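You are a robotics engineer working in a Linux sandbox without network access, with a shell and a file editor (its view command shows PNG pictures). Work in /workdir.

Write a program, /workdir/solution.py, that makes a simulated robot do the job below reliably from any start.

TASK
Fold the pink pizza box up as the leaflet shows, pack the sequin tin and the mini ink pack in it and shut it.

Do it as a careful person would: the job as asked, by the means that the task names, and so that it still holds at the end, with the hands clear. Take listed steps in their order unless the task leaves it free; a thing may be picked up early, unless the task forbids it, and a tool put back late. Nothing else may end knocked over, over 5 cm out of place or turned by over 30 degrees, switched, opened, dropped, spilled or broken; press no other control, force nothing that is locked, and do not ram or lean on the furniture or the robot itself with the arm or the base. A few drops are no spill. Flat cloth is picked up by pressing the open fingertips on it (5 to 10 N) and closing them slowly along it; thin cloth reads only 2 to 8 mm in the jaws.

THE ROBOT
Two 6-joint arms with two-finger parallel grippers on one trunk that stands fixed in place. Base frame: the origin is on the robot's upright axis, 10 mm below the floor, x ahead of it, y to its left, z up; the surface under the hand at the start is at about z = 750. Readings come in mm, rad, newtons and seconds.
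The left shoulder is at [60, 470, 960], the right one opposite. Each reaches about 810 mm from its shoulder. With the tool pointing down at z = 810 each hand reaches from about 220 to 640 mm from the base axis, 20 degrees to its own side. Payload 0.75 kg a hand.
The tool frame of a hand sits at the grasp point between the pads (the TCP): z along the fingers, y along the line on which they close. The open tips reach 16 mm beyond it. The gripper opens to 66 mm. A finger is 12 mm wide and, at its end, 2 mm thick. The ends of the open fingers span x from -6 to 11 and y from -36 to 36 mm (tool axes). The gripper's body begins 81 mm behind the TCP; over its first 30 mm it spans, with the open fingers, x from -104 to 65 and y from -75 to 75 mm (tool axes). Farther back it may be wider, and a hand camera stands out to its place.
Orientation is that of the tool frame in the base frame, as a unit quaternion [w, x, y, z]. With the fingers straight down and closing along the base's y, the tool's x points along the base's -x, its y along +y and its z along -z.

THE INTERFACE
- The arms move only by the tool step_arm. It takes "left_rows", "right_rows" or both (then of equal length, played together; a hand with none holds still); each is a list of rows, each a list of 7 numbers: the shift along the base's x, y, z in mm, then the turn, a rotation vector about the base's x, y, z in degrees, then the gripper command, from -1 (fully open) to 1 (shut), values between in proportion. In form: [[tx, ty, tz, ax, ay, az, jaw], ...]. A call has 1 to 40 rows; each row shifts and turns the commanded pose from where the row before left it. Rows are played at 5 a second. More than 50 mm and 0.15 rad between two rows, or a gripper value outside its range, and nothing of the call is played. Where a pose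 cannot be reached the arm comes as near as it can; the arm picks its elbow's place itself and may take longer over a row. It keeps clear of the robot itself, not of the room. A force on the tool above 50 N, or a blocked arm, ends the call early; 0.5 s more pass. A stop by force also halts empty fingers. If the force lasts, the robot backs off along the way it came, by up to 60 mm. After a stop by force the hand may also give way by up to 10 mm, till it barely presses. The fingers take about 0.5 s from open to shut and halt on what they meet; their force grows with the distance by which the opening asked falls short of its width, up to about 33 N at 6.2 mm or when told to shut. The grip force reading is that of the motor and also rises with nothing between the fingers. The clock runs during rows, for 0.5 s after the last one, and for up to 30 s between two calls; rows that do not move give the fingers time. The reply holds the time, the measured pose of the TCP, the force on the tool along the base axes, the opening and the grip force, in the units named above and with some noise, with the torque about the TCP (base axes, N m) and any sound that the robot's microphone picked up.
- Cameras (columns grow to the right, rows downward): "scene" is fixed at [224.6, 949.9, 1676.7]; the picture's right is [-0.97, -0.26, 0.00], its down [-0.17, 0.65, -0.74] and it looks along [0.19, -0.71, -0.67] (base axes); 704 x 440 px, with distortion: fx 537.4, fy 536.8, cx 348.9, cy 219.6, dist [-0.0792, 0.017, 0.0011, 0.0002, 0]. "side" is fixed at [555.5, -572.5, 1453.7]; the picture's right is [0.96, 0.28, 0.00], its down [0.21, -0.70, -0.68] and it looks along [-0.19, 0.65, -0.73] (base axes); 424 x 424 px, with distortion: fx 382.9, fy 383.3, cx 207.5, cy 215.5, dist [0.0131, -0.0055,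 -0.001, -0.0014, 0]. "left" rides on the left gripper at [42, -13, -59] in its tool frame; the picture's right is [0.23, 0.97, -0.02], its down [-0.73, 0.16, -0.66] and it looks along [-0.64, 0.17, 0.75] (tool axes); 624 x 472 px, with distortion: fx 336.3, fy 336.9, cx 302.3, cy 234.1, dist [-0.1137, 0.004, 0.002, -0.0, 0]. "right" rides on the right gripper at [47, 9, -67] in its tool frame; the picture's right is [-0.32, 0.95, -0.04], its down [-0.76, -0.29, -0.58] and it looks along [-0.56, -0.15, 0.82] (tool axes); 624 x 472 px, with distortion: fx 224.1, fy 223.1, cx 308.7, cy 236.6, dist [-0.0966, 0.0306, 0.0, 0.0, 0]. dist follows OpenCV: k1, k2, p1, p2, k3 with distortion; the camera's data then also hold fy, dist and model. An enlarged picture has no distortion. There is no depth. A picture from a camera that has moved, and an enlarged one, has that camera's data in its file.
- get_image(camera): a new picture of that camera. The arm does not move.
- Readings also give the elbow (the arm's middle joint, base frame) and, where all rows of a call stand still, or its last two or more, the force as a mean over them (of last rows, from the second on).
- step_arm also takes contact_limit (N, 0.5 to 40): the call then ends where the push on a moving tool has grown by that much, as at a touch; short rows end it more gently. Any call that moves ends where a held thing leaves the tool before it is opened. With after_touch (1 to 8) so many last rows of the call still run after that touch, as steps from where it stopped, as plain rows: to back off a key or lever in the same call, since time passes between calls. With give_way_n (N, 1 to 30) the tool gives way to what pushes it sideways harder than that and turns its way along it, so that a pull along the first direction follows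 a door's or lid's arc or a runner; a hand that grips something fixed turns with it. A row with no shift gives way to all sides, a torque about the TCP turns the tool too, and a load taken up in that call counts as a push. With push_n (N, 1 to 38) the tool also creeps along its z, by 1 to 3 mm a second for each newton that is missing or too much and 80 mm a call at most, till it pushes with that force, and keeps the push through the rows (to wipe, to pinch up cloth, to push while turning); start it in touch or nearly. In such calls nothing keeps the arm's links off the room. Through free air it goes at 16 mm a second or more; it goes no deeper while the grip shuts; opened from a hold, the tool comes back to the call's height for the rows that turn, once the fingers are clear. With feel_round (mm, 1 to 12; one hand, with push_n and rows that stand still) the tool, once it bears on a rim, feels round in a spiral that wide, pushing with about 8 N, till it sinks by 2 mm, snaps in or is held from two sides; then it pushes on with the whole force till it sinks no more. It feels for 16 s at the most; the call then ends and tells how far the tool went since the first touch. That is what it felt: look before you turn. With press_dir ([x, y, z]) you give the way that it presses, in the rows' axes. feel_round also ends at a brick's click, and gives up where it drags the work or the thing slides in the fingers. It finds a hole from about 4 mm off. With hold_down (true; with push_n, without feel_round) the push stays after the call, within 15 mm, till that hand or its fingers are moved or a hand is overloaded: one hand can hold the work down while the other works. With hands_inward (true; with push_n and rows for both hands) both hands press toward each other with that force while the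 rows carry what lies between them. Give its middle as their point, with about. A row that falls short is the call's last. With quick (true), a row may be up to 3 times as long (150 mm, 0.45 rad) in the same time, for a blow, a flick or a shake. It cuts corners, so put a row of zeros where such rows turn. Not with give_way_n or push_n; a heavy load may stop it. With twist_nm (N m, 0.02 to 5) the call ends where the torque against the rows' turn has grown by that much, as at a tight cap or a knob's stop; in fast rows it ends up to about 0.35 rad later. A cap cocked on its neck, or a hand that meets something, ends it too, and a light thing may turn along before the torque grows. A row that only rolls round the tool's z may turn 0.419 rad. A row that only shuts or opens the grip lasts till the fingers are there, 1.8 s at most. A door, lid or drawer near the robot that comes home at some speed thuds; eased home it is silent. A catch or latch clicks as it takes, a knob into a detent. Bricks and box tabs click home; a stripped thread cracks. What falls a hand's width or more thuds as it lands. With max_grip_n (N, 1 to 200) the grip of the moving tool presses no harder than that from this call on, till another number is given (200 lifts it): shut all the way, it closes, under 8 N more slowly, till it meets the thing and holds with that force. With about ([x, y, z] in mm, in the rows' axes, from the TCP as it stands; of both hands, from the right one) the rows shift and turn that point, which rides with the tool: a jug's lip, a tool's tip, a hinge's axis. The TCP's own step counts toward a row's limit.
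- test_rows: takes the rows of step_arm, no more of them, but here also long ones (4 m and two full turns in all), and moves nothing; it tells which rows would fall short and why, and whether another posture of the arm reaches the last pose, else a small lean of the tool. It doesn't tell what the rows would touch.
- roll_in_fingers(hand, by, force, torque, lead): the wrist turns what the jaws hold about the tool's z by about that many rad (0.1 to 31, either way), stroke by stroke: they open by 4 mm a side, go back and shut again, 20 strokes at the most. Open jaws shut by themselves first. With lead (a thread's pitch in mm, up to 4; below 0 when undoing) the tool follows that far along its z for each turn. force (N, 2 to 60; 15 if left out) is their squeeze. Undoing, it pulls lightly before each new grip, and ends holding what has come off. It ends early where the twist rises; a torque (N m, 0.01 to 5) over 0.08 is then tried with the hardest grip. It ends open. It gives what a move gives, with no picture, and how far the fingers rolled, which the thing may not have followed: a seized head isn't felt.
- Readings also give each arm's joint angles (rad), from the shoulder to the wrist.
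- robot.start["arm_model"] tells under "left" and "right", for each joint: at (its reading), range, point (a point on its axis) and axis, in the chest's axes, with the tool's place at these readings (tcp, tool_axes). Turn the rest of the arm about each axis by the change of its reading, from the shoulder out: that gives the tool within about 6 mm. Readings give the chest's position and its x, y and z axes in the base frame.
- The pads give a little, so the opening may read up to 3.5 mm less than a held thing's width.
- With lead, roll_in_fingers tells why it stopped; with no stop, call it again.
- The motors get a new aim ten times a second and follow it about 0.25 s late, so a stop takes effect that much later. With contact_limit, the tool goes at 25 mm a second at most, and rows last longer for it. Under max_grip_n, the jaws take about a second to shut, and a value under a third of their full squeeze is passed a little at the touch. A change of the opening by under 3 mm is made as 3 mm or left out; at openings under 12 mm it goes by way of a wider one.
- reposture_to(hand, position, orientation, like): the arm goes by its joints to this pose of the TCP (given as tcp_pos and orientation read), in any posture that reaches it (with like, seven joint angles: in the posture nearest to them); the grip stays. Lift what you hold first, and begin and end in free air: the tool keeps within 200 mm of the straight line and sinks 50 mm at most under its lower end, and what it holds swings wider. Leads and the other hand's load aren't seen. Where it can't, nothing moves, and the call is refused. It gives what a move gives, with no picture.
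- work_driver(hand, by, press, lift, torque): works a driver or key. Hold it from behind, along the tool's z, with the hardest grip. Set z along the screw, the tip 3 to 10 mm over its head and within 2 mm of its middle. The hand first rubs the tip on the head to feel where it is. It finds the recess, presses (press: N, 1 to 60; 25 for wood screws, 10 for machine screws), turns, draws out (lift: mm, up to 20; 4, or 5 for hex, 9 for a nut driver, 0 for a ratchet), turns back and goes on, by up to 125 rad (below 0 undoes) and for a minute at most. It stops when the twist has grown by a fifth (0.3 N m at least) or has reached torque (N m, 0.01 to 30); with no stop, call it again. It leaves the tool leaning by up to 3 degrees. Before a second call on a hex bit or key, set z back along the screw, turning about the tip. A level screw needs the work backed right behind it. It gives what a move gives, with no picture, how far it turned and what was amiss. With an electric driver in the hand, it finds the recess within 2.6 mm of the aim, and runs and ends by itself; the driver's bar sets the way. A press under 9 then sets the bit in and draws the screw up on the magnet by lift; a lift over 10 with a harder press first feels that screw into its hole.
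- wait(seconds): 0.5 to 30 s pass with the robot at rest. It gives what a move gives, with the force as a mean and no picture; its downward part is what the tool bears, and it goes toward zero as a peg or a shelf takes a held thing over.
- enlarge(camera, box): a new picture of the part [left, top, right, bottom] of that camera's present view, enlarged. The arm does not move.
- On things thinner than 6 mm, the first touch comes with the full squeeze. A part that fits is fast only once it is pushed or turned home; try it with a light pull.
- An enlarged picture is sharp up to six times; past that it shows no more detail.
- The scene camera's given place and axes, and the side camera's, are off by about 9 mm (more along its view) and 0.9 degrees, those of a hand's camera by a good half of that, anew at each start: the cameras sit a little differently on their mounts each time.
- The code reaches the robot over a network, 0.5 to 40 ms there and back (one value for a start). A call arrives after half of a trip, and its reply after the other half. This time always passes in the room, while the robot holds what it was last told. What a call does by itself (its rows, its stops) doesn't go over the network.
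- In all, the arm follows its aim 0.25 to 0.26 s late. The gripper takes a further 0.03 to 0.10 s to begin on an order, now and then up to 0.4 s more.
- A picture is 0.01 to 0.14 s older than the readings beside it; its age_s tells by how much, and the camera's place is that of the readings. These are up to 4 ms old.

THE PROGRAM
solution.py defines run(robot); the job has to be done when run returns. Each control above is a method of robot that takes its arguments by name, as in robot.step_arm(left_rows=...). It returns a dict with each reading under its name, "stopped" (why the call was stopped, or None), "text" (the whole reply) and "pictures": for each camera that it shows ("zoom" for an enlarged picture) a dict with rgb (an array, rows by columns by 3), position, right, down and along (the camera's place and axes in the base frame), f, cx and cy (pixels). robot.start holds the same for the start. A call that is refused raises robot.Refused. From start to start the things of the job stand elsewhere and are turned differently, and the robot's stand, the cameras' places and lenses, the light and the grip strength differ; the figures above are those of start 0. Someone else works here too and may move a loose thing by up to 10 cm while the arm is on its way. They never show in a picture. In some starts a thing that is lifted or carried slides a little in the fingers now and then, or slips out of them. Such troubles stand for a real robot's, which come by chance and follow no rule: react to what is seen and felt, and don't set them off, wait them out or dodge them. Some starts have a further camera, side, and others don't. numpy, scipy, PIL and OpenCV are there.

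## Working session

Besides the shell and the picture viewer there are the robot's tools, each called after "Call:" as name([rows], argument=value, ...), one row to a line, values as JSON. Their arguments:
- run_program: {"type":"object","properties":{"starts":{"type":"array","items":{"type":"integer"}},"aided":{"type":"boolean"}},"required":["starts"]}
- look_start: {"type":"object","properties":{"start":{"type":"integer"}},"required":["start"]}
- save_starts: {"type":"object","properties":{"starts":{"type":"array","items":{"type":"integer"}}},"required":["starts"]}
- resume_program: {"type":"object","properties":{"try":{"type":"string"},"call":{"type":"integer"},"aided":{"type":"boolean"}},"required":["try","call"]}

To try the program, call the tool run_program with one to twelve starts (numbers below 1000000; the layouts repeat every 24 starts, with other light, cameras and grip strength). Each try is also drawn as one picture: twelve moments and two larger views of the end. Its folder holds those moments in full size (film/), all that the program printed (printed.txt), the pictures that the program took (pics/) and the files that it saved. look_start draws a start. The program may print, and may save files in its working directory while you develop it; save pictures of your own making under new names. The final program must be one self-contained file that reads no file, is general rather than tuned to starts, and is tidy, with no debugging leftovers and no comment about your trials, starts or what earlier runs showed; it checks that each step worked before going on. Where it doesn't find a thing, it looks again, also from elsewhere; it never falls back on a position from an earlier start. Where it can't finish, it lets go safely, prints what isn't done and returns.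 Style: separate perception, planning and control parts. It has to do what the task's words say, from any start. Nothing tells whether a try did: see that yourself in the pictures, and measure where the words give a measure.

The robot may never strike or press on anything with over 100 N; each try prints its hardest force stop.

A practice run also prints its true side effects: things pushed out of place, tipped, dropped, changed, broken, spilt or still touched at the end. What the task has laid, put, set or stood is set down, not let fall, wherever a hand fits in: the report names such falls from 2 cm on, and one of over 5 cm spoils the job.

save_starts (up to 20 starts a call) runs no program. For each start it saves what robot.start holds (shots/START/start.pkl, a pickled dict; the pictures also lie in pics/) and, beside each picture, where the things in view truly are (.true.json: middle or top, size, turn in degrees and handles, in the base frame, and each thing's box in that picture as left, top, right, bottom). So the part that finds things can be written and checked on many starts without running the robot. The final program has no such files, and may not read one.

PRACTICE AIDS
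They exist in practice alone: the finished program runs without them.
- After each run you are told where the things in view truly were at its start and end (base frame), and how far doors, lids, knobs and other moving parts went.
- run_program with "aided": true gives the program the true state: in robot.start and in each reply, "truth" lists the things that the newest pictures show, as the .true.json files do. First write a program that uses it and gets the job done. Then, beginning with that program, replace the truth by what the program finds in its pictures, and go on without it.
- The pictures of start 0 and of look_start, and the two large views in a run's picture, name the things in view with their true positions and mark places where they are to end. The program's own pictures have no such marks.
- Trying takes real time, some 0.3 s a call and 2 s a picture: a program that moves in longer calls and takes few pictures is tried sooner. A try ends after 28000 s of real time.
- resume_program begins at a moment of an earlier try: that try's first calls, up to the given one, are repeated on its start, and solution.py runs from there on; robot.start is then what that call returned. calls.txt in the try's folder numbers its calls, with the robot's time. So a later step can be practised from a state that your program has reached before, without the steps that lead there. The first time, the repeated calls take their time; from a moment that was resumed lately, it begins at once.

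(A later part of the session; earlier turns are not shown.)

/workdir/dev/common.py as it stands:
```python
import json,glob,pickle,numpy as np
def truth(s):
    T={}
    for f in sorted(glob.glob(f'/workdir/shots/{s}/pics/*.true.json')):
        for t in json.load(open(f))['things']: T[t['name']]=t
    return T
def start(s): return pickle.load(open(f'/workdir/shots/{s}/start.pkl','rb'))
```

View /workdir/dev/m0.png

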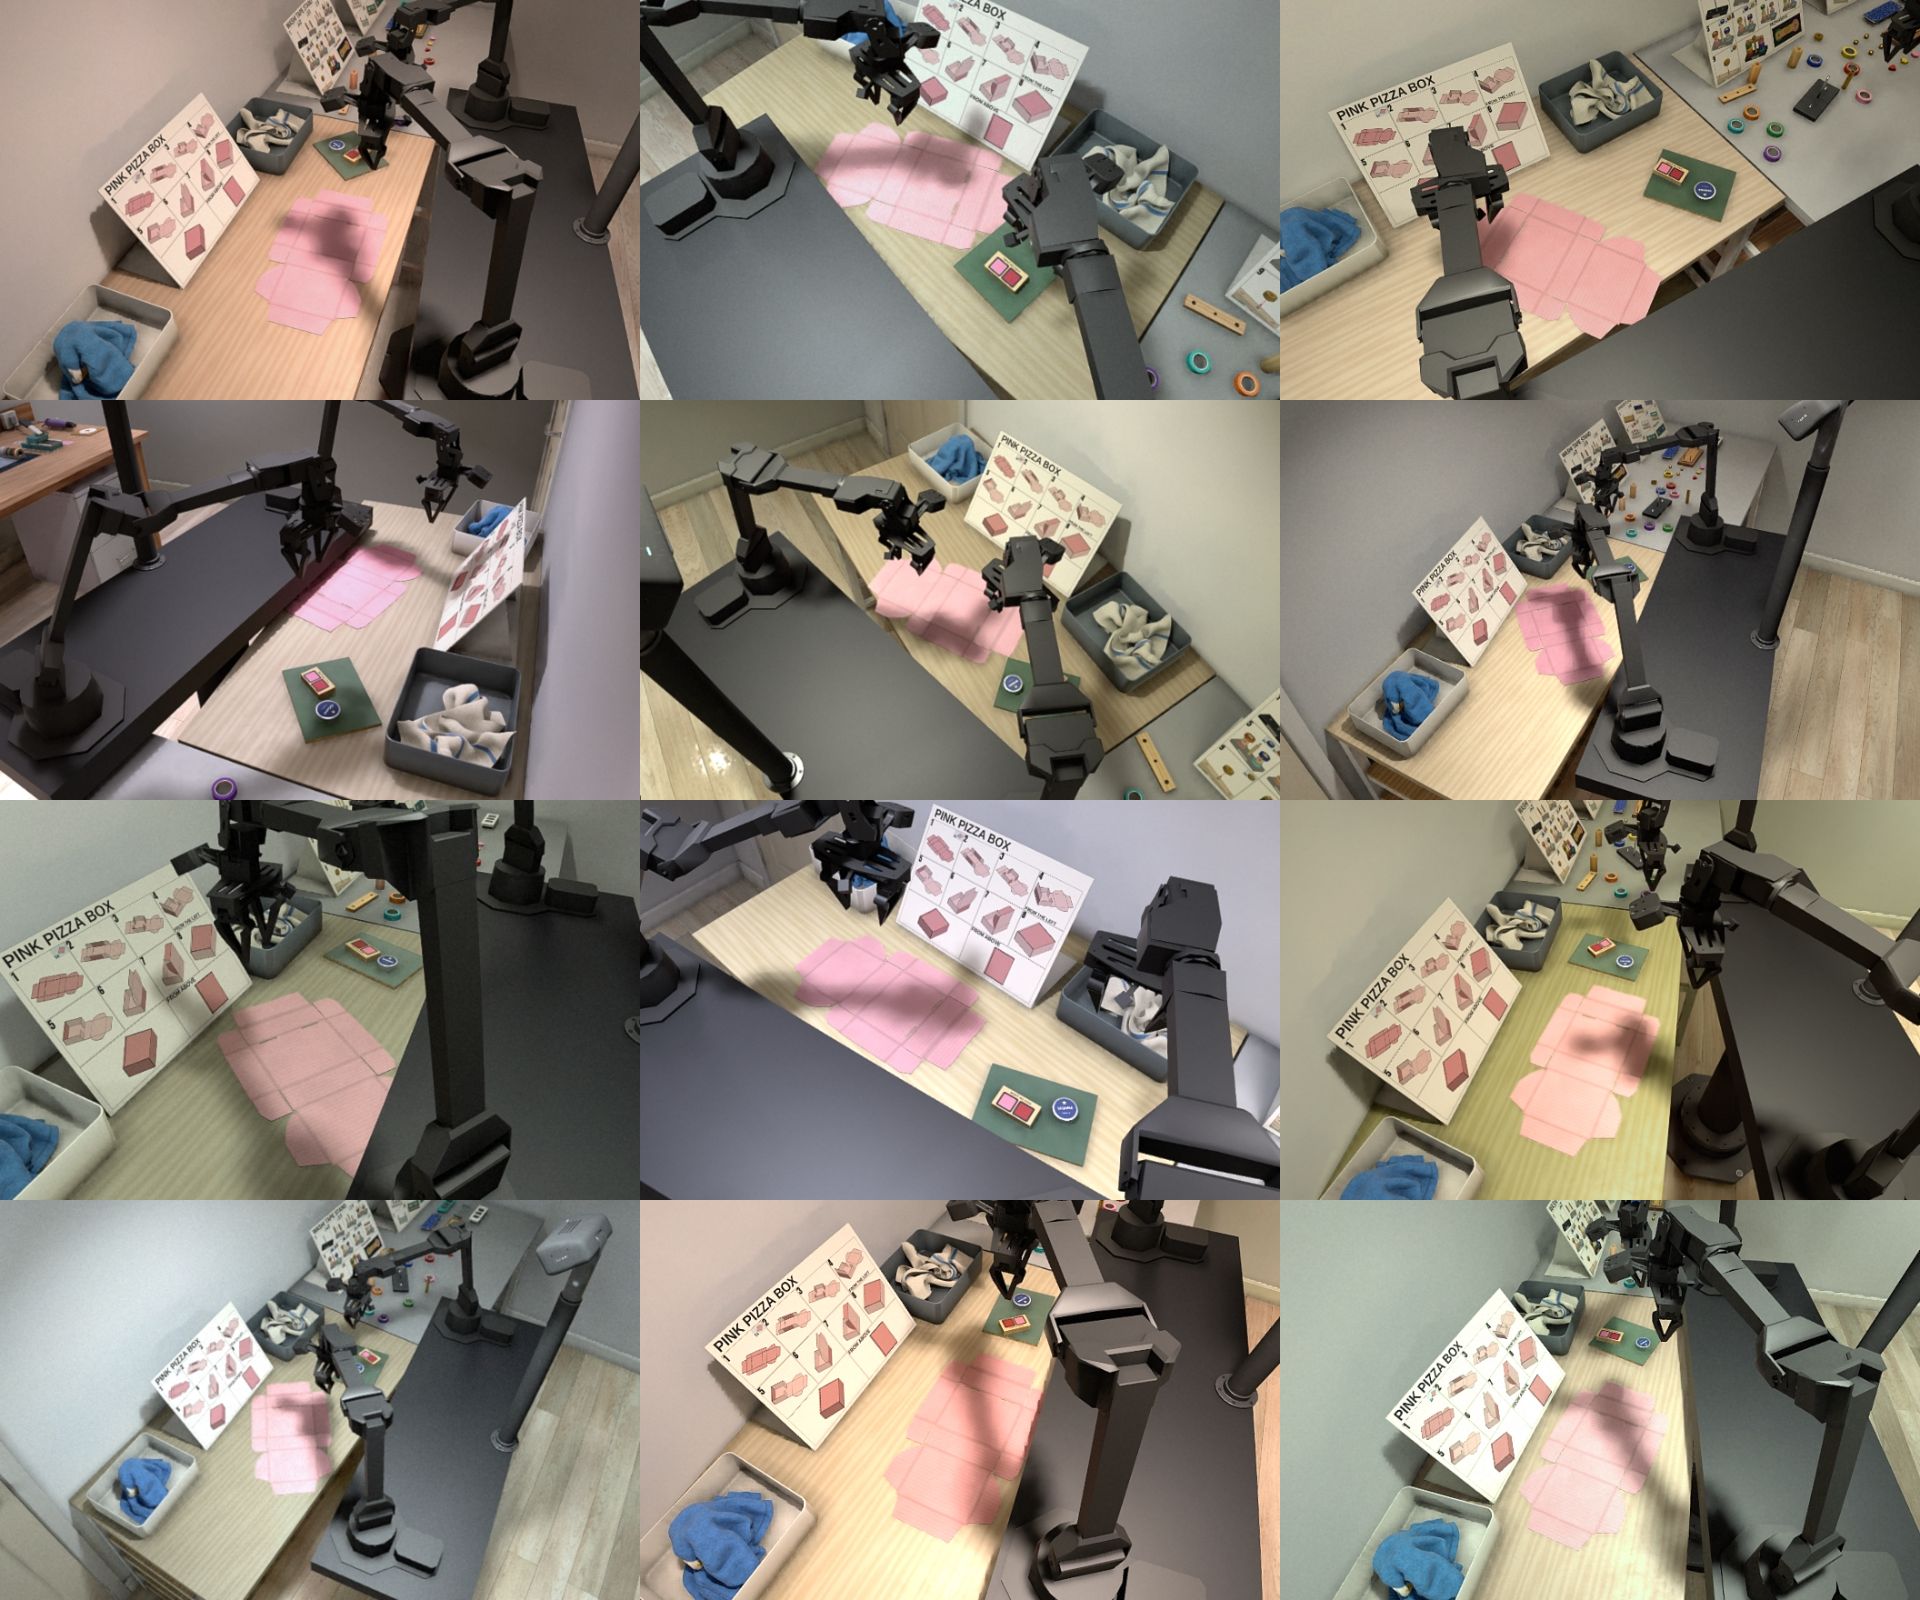

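View /workdir/dev/m1.png

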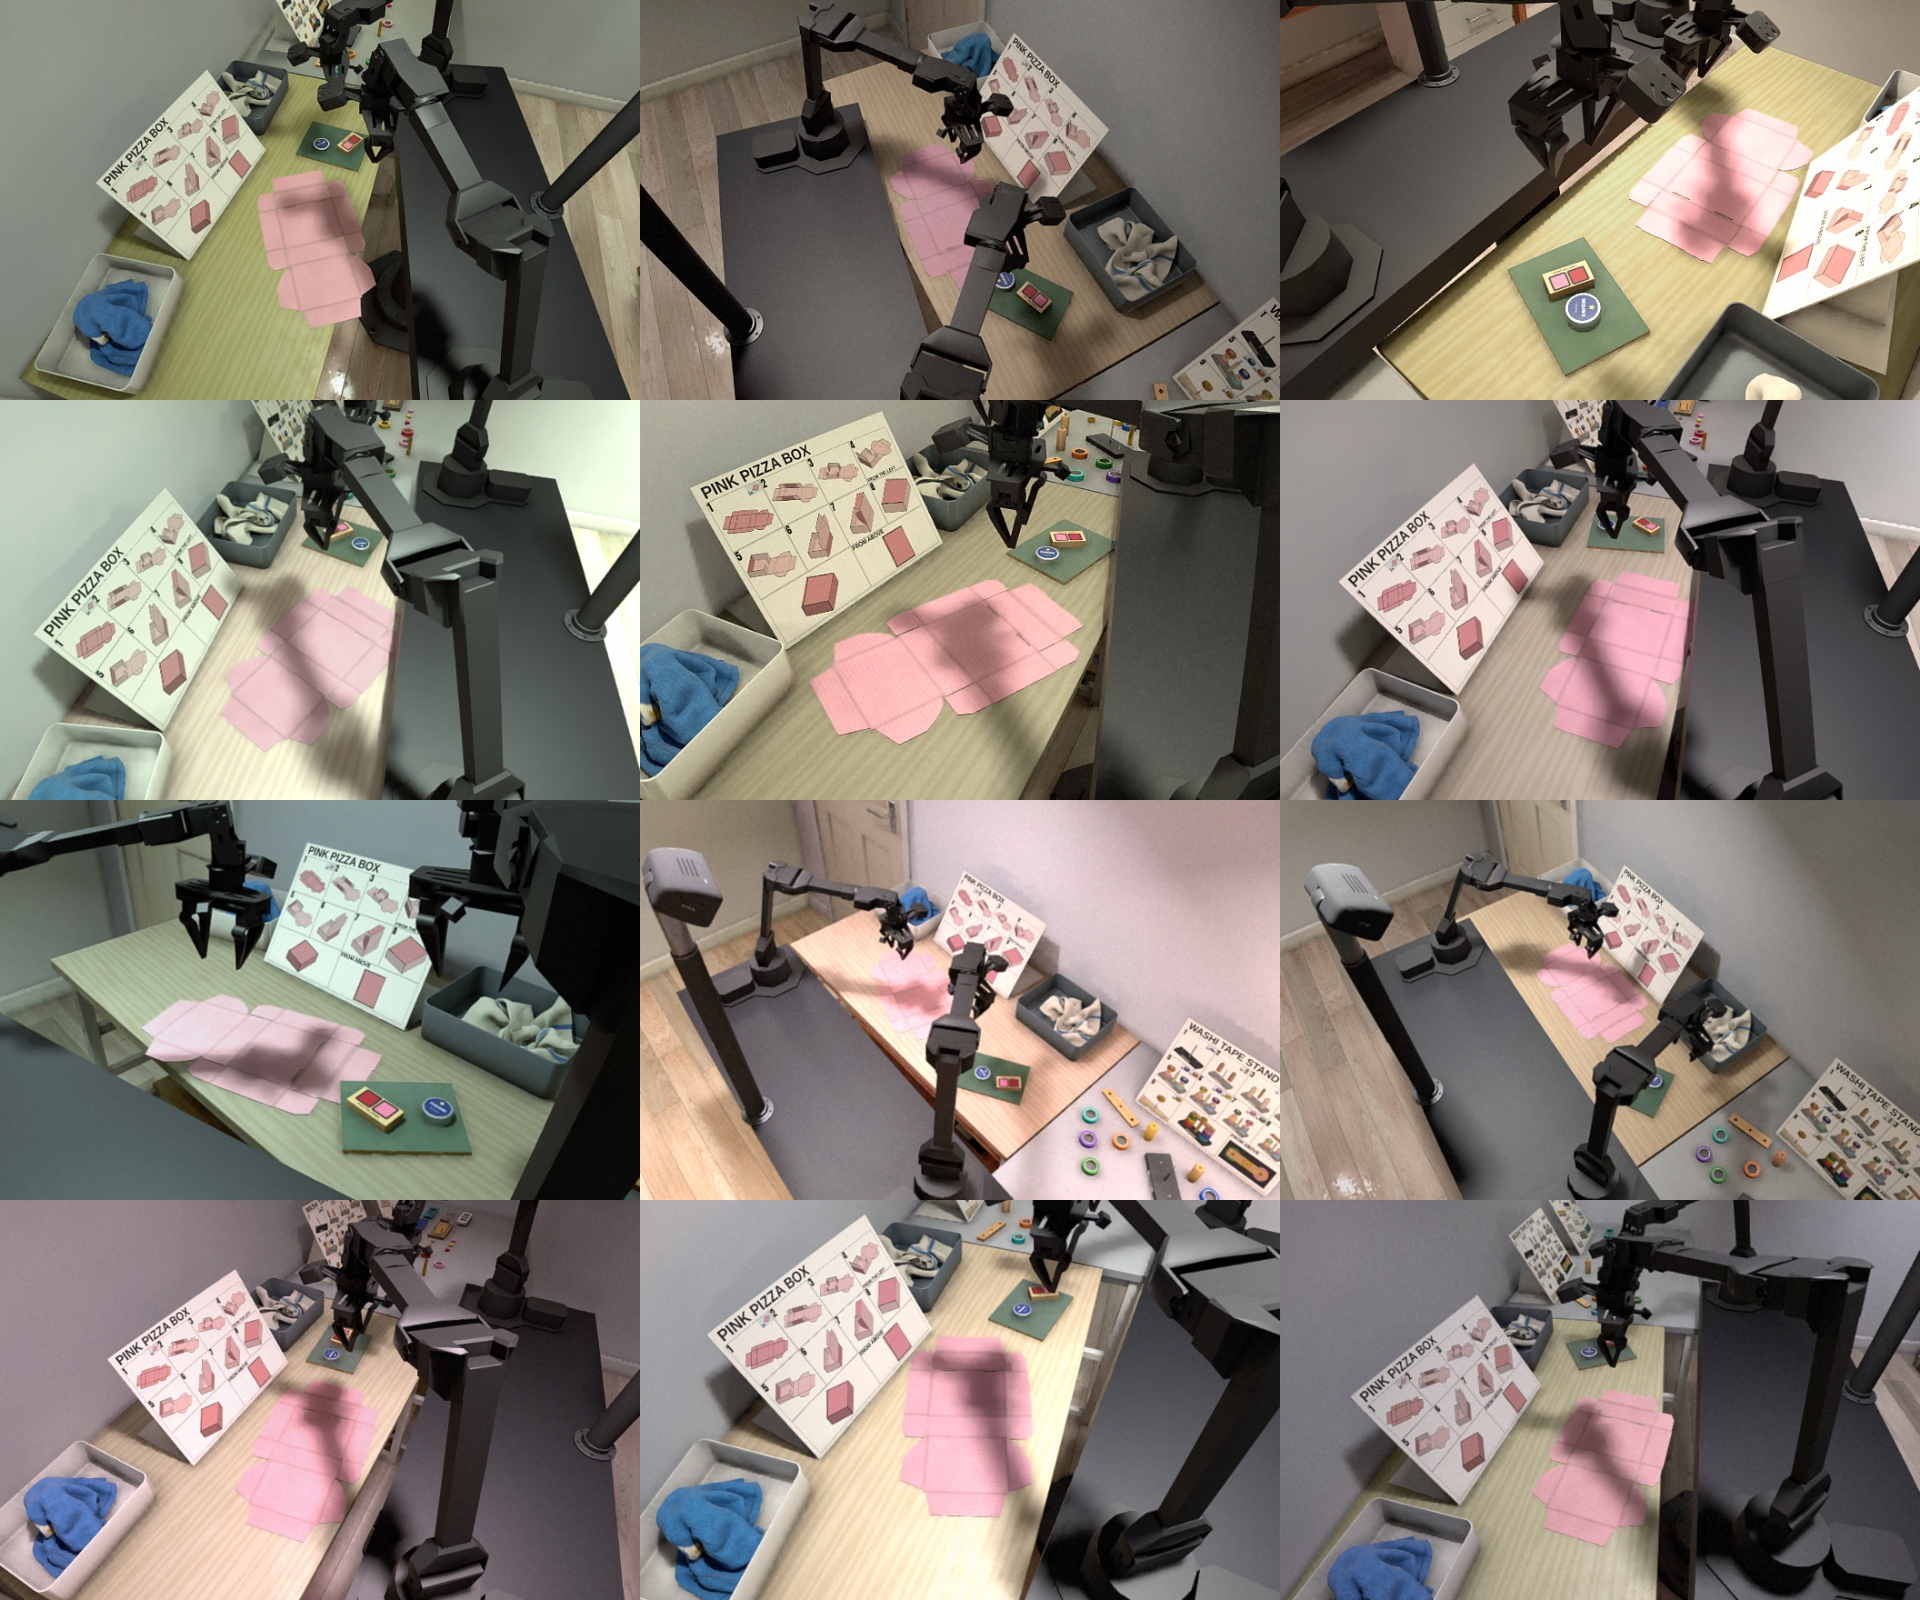

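```bash
cd /workdir && python3 -c "
import sys; sys.path.insert(0,'dev')
from common import *
for s in range(24):
    d=start(s); print(s,[(k,v['rgb'].shape[:2],v['f'],v.get('model')) for k,v in d['pictures'].items()])
"
cat > solution.py <<'E'
import pickle
def run(robot):
    h,w=robot.start['pictures']['scene']['rgb'].shape[:2]
    sx,sy=w/640,h/400
    out=[]
    for b in [(50,10,320,250),(60,70,190,150),(160,30,280,120),(90,110,220,200),(190,60,300,180),(160,170,460,350),(160,220,320,350),(240,170,450,320),(320,170,450,270)]:
        r=robot.enlarge(camera='scene',box=[int(b[0]*sx),int(b[1]*sy),int(b[2]*sx),int(b[3]*sy)])
        out.append(r)
    print(r['text'])
    print(robot.start.get('truth'))
    print([k for k in dir(robot) if not k.startswith('_')])
    pickle.dump(out,open('zooms.pkl','wb'))
E
```

```text
0 [('scene', (440, 704), 537.4, 'radial'), ('right', (472, 624), 224.1, 'radial'), ('left', (472, 624), 336.3, 'radial'), ('side', (424, 424), 382.9, 'radial')]
1 [('scene', (440, 704), 481.5, 'radial'), ('right', (472, 624), 247.3, 'radial'), ('left', (472, 624), 248.2, 'radial'), ('side', (424, 424), 388.5, 'radial')]
2 [('scene', (440, 704), 532.1, 'radial'), ('right', (472, 624), 262.2, 'radial'), ('left', (472, 624), 239.7, 'radial'), ('side', (424, 424), 573.4, 'radial')]
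3 [('scene', (440, 704), 553.7, 'radial'), ('right', (472, 624), 259.7, 'radial'), ('left', (472, 624), 235.8, 'radial'), ('side', (424, 424), 411.7, 'radial')]
4 [('scene', (440, 704), 548.2, 'radial'), ('right', (472, 624), 243.6, 'radial'), ('left', (472, 624), 314.0, 'radial'), ('side', (424, 424), 573.4, 'radial')]
5 [('scene', (440, 704), 564.9, 'radial'), ('right', (472, 624), 313.9, 'radial'), ('left', (472, 624), 249.9, 'radial'), ('side', (424, 424), 361.4, 'radial')]
6 [('scene', (440, 704), 548.2, 'radial'), ('right', (472, 624), 274.0, 'radial'), ('left', (472, 624), 261.9, 'radial'), ('side', (424, 424), 567.7, 'radial')]
7 [('scene', (440, 704), 519.4, 'radial'), ('right', (472, 624), 278.6, 'radial'), ('left', (472, 624), 326.8, 'radial'), ('side', (424, 424), 427.7, 'radial')]
8 [('scene', (440, 704), 419.6, 'radial'), ('right', (472, 624), 228.9, 'radial'), ('left', (472, 624), 276.5, 'radial'), ('side', (424, 424), 530.3, 'radial')]
9 [('scene', (440, 704), 559.3, 'radial'), ('right', (472, 624), 235.9, 'radial'), ('left', (472, 624), 296.9, 'radial'), ('side', (424, 424), 449.4, 'radial')]
10 [('scene', (440, 704), 454.2, 'radial'), ('right', (472, 624), 243.4, 'radial'), ('left', (472, 624), 259.8, 'radial'), ('side', (424, 424), 482.1, 'radial')]
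11 [('scene', (440, 704), 405.7, 'radial'), ('right', (472, 624), 260.5, 'radial'), ('left', (472, 624), 274.1, 'radial'), ('side', (424, 424), 475.0, 'radial')]
12 [('scene', (440, 704), 385.2, 'radial'), ('right', (472, 624), 254.7, 'radial'), ('left', (472, 624), 323.9, 'radial'), ('side', (424, 424), 494.2, 'radial')]
13 [('scene', (440, 704), 553.7, 'radial'), ('right', (472, 624), 243.9, 'radial'), ('left', (472, 624), 279.6, 'radial'), ('side', (424, 424), 577.5, 'radial')]
14 [('scene', (440, 704), 559.3, 'radial'), ('right', (472, 624), 271.9, 'radial'), ('left', (472, 624), 256.7, 'radial'), ('side', (424, 424), 449.2, 'radial')]
15 [('scene', (440, 704), 452.4, 'radial'), ('right', (472, 624), 279.6, 'radial'), ('left', (472, 624), 265.2, 'radial'), ('side', (424, 424), 556.5, 'radial')]
16 [('scene', (440, 704), 566.0, 'radial'), ('right', (472, 624), 292.3, 'radial'), ('left', (472, 624), 240.8, 'radial'), ('side', (424, 424), 573.4, 'radial')]
17 [('scene', (440, 704), 447.5, 'radial'), ('right', (472, 624), 236.1, 'radial'), ('left', (472, 624), 293.0, 'radial'), ('side', (424, 424), 556.5, 'radial')]
18 [('scene', (440, 704), 570.5, 'radial'), ('right', (472, 624), 293.3, 'radial'), ('left', (472, 624), 240.3, 'radial'), ('side', (424, 424), 551.0, 'radial')]
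19 [('scene', (440, 704), 564.9, 'radial'), ('right', (472, 624), 288.4, 'radial'), ('left', (472, 624), 266.0, 'radial'), ('side', (424, 424), 562.1, 'radial')]
20 [('scene', (440, 704), 570.5, 'radial'), ('right', (472, 624), 282.8, 'radial'), ('left', (472, 624), 263.8, 'radial'), ('side', (424, 424), 400.3, 'radial')]
21 [('scene', (440, 704), 418.8, 'radial'), ('right', (472, 624), 284.1, 'radial'), ('left', (472, 624), 253.1, 'radial'), ('side', (424, 424), 461.1, 'radial')]
22 [('scene', (440, 704), 476.8, 'radial'), ('right', (472, 624), 298.2, 'radial'), ('left', (472, 624), 233.9, 'radial'), ('side', (424, 424), 466.3, 'radial')]
23 [('scene', (440, 704), 401.7, 'radial'), ('right', (472, 624), 303.9, 'radial'), ('left', (472, 624), 272.1, 'radial'), ('side', (424, 424), 573.4, 'radial')]
```

Call:
run_program(starts=[16], aided=true)

```text
start 16: the program ran to its end; ended at 0 s after 9 calls; force stops 0; side effects: none; picture: runs/003_start16/film.png
truly, at the start (base frame, mm): pink pizza box middle [388.0, 100.0, 747.0], turned -42.0 degrees; sequin tin middle [312.0, -162.0, 761.0], turned -176.0 degrees; pink pizza box inside top [389.0, 101.0, 748.0], turned -42.0 degrees; mini ink pack middle [279.0, -236.0, 762.0], turned 18.0 degrees; pink pizza box left side middle [308.0, 171.0, 747.0], turned to -0.0 degrees (shut 90.0, open 0.0); tea towel middle [606.0, -390.0, 773.0], its own corners [[591.0, -345.0, 751.0], [698.0, -375.0, 757.0], [705.0, -439.0, 830.0], [498.0, -483.0, 758.0]], 23% lying open; grey tub middle [604.0, -372.0, 786.0], turned -103.0 degrees; pink pizza box left front ear middle [247.0, 103.0, 747.0], turned to -0.0 degrees (shut 90.0, open 0.0); pink pizza box front wall middle [327.0, 32.0, 747.0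], turned to -0.0 degrees (shut 90.0, open 0.0); pink pizza box wall top middle [308.0, 11.0, 747.0], turned to -0.0 degrees (shut 90.0, open 0.0); pink pizza box left back ear middle [369.0, 238.0, 747.0], turned to 0.0 degrees (shut 90.0, open 0.0); pink pizza box back wall middle [449.0, 167.0, 747.0], turned to -0.0 degrees (shut 90.0, open 0.0); pink pizza box inner wall middle [290.0, -10.0, 747.0], turned to 0.0 degrees (shut 90.0, open 0.0); pink pizza box right side middle [468.0, 28.0, 747.0], turned to -0.0 degrees (shut 90.0, open 0.0); pink pizza box right front ear middle [406.0, -40.0, 747.0], turned to -0.0 degrees (shut 90.0, open 0.0); pink pizza box right back ear middle [528.0, 95.0, 747.0], turned to 0.0 degrees (shut 90.0, open 0.0)
truly, at the end (base frame, mm): pink pizza box middle [388.0, 100.0, 747.0], turned -42.0 degrees; sequin tin middle [312.0, -162.0, 761.0], turned -176.0 degrees; pink pizza box inside top [389.0, 101.0, 748.0], turned -42.0 degrees; mini ink pack middle [279.0, -236.0, 762.0], turned 18.0 degrees; pink pizza box left side middle [308.0, 171.0, 747.0], turned to -0.0 degrees (shut 90.0, open 0.0); tea towel middle [606.0, -390.0, 773.0], its own corners [[591.0, -345.0, 751.0], [698.0, -375.0, 757.0], [705.0, -439.0, 830.0], [498.0, -483.0, 758.0]], 23% lying open; grey tub middle [604.0, -372.0, 786.0], turned -103.0 degrees; pink pizza box left front ear middle [247.0, 103.0, 747.0], turned to -0.0 degrees (shut 90.0, open 0.0); pink pizza box front wall middle [327.0, 32.0, 747.0], turned to -0.0 degrees (shut 90.0, open 0.0); pink pizza box wall top middle [308.0, 11.0, 747.0], turned to -0.0 degrees (shut 90.0, open 0.0); pink pizza box left back ear middle [369.0, 238.0, 747.0], turned to 0.0 degrees (shut 90.0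, open 0.0); pink pizza box back wall middle [449.0, 167.0, 747.0], turned to -0.0 degrees (shut 90.0, open 0.0); pink pizza box inner wall middle [290.0, -10.0, 747.0], turned to 0.0 degrees (shut 90.0, open 0.0); pink pizza box right side middle [468.0, 28.0, 747.0], turned to -0.0 degrees (shut 90.0, open 0.0); pink pizza box right front ear middle [406.0, -40.0, 747.0], turned to -0.0 degrees (shut 90.0, open 0.0); pink pizza box right back ear middle [528.0, 95.0, 747.0], turned to 0.0 degrees (shut 90.0, open 0.0)
truly, parts that move: pink pizza box left side turns from 90 (shut) to 0 (open) degrees: -0 at the start, -0 to -0 on the way, -0 at the end; pink pizza box left front ear turns from 90 (shut) to 0 (open) degrees: -0 at the start, -0 to -0 on the way, -0 at the end; pink pizza box front wall turns from 90 (shut) to 0 (open) degrees: -0 at the start, -0 to -0 on the way, -0 at the end; pink pizza box wall top turns from 90 (shut) to 0 (open) degrees: -0 at the start, -0 to -0 on the way, -0 at the end; pink pizza box left back ear turns from 90 (shut) to 0 (open) degrees: 0 at the start, 0 to 0 on the way, 0 at the end; pink pizza box back wall turns from 90 (shut) to 0 (open) degrees: -0 at the start, -0 to -0 on the way, -0 at the end; pink pizza box inner wall turns from 90 (shut) to 0 (open) degrees: 0 at the start, 0 to 0 on the way, 0 at the end; pink pizza box right side turns from 90 (shut) to 0 (open) degrees: -0 at the start, -0 to -0 on the way, -0 at the end
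: [308.0, 171.0, 747.0], 'moves': 'turns', 'axis': [0.67, 0.74, 0.0], 'pivot': [328.0, 154.0, 747.0], 'now': -0.0, 'shut_open': [90.0, 0.0]}, {'name': 'tea towel', 'centre': [606.0, -390.0, 773.0], 'corners': [[490.0, -467.0, 759.0], [590.0, -504.0, 784.0], [705.0, -439.0, 830.0], [605.0, -277.0, 765.0]], 'top_z': 830.0, 'own_corners': [[591.0, -345.0, 751.0], [698.0, -375.0, 757.0], [705.0, -439.0, 830.0], [498.0, -483.0, 758.0]], 'lies_open': 0.23}, {'name': 'grey tub', 'centre': [604.0, -372.0, 786.0], 'size': [270.0, 220.0, 80.0], 'yaw': -103.0, 'tilt': 0, 'foot_top_z': [746.0, 826.0]}, {'name': 'pink pizza box left front ear', 'centre': [247.0, 103.0, 747.0], 'handles': [[240.0, 79.0, 747.0]], 'moves': 'turns', 'axis': [-0.74, 0.67, 0.0], 'pivot': [267.0, 125.0, 747.0], 'now': -0.0, 'shut_open': [90.0, 0.0]}, {'name': 'pink pizza box front wall', 'centre': [327.0, 32.0, 747.0], 'moves': 'turns', 'axis': [-0.74, 0.67, 0.0], 'pivot': [345.0, 52.0, 747.0], 'now': -0.0, 'shut_open': [90.0, 0.0]}, {'name': 'pink pizza box wall top', 'centre': [308.0, 11.0, 747.0], 'moves': 'turns', 'axis': [-0.74, 0.67, 0.0], 'pivot': [310.0, 13.0, 747.0], 'now': -0.0, 'shut_open': [90.0, 0.0]}, {'name': 'pink pizza box left back ear', 'centre': [369.0, 238.0, 747.0], 'handles': [[391.0, 247.0, 747.0]], 'moves': 'turns', 'axis': [0.74, -0.67, 0.0], 'pivot': [350.0, 218.0, 747.0], 'now': 0.0, 'shut_open': [90.0, 0.0]}, {'name': 'pink pizza box back wall', 'centre': [449.0, 167.0, 747.0], 'moves': 'turns', 'axis': [0.74, -0.67, 0.0], 'pivot': [431.0, 148.0, 747.0], 'now': -0.0, 'shut_open': [90.0, 0.0]}, {'name': 'pink pizza box inner wall', 'centre': [290.0, -10.0, 747.0], 'handles': [[278.0, -23.0, 747.0]], 'moves': 'turns', 'axis': [-0.74, 0.67, 0.0], 'pivot': [307.0, 9.0, 747.0], 'now':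 0.0, 'shut_open': [90.0, 0.0]}, {'name': 'pink pizza box right side', 'centre': [468.0, 28.0, 747.0], 'moves': 'turns', 'axis': [-0.67, -0.74, 0.0], 'pivot': [448.0, 45.0, 747.0], 'now': -0.0, 'shut_open': [90.0, 0.0]}, {'name': 'pink pizza box right front ear', 'centre': [406.0, -40.0, 747.0], 'handles': [[388.0, -54.0, 747.0]], 'moves': 'turns', 'axis': [-0.74, 0.67, 0.0], 'pivot': [426.0, -19.0, 747.0], 'now': -0.0, 'shut_open': [90.0, 0.0]}, {'name': 'pink pizza box right back ear', 'centre': [528.0, 95.0, 747.0], 'handles': [[539.0, 114.0, 747.0]], 'moves': 'turns', 'axis': [0.74, -0.67, 0.0], 'pivot': [510.0, 74.0, 747.0], 'now': 0.0, 'shut_open': [90.0, 0.0]}]
['Refused', 'start']
```

```bash
cd /workdir && ls -R runs/003_start16; cat runs/003_start16/calls.txt; head -c 1500 runs/003_start16/printed.txt; python3 -c "
import pickle,cv2,numpy as np
o=pickle.load(open('runs/003_start16/zooms.pkl','rb'))
z=[r['pictures']['zoom']['rgb'] for r in o]
print([a.shape for a in z])
z2=[cv2.resize(a,(900,620)) for a in z[1:5]]
cv2.imwrite('dev/a.png',np.vstack([np.hstack(z2[:2]),np.hstack(z2[2:])])[:,:,::-1])
z2=[cv2.resize(a,(900,620)) for a in z[5:9]]
cv2.imwrite('dev/b.png',np.vstack([np.hstack(z2[:2]),np.hstack(z2[2:])])[:,:,::-1])
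"
```

```text
runs/003_start16:
calls.txt
film
film.png
pics
printed.txt
solution.py
zooms.pkl

runs/003_start16/film:
00_0s.png
01_0s.png
02_0s.png
03_0s.png
04_0s.png
05_0s.png
06_0s.png
07_0s.png
08_0s.png
09_0s.png
10_0s.png
11_0s.png

runs/003_start16/pics:
000_left.json
000_left.png
000_right.json
000_right.png
000_scene.json
000_scene.png
000_side.json
000_side.png
001_zoom.json
001_zoom.png
002_zoom.json
002_zoom.png
003_zoom.json
003_zoom.png
004_zoom.json
004_zoom.png
005_zoom.json
005_zoom.png
006_zoom.json
006_zoom.png
007_zoom.json
007_zoom.png
008_zoom.json
008_zoom.png
009_zoom.json
009_zoom.png
1 0.0 s enlarge
2 0.1 s enlarge
3 0.1 s enlarge
4 0.1 s enlarge
5 0.1 s enlarge
6 0.2 s enlarge
7 0.2 s enlarge
8 0.2 s enlarge
9 0.2 s enlarge
3.98 times; it has an f, cx and cy of its own
[{'name': 'pink pizza box', 'centre': [388.0, 100.0, 747.0], 'size': [162.0, 129.0, 2.0], 'yaw': -42.0, 'tilt': 0, 'foot_top_z': [746.0, 748.0]}, {'name': 'sequin tin', 'centre': [312.0, -162.0, 761.0], 'size': [49.0, 49.0, 15.0], 'yaw': -176.0, 'tilt': 0, 'foot_top_z': [753.0, 769.0]}, {'name': 'pink pizza box inside', 'top': [389.0, 101.0, 748.0], 'size': [136.0, 96.0], 'yaw': -42.0}, {'name': 'mini ink pack', 'centre': [279.0, -236.0, 762.0], 'size': [72.0, 40.0, 17.0], 'yaw': 18.0, 'tilt': 0, 'foot_top_z': [753.0, 770.0]}, {'name': 'pink pizza box left side', 'centre': [308.0, 171.0, 747.0], 'moves': 'turns', 'axis': [0.67, 0.74, 0.0], 'pivot': [328.0, 154.0, 747.0], 'now': -0.0, 'shut_open': [90.0, 0.0]}, {'name': 'tea towel', 'centre': [606.0, -390.0, 773.0], 'corners': [[490.0, -467.0, 759.0], [590.0, -504.0, 784.0], [705.0, -439.0, 830.0], [605.0, -277.0, 765.0]], 'top_z': 830.0, 'own_corners': [[591.0, -345.0, 751.0], [698.0, -375.0, 757.0], [705.0, -439.0, 830.0], [498.0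, -483.0, 758.0]], 'lies_open': 0.23}, {'name': 'grey tub', 'centre': [604.0, -372.0, 786.0], 'size': [270.0, 220.0, 80.0], 'yaw': -103.0, 'tilt': 0, 'foot_top_z': [746.0, 826.0]}, {'name': 'pink pizza box left front ear', 'centre': [247.0, 103.0, 747.0], 'handles': [[240.0, 79.0, 747.0]], 'moves': 'turns', 'axis': [-0.74, 0.67, 0.0], 'pivot': [267.0, 125.0, 747.0], 'now': -0.0, 'shut_open': [90.0, 0.0]}, {'name': 'pink pizza box front wall', 'centre': [3[(442, 704, 3), (442, 704, 3), (442, 704, 3), (442, 704, 3), (442, 704, 3), (442, 704, 3), (442, 704, 3), (442, 704, 3), (442, 704, 3)]
```

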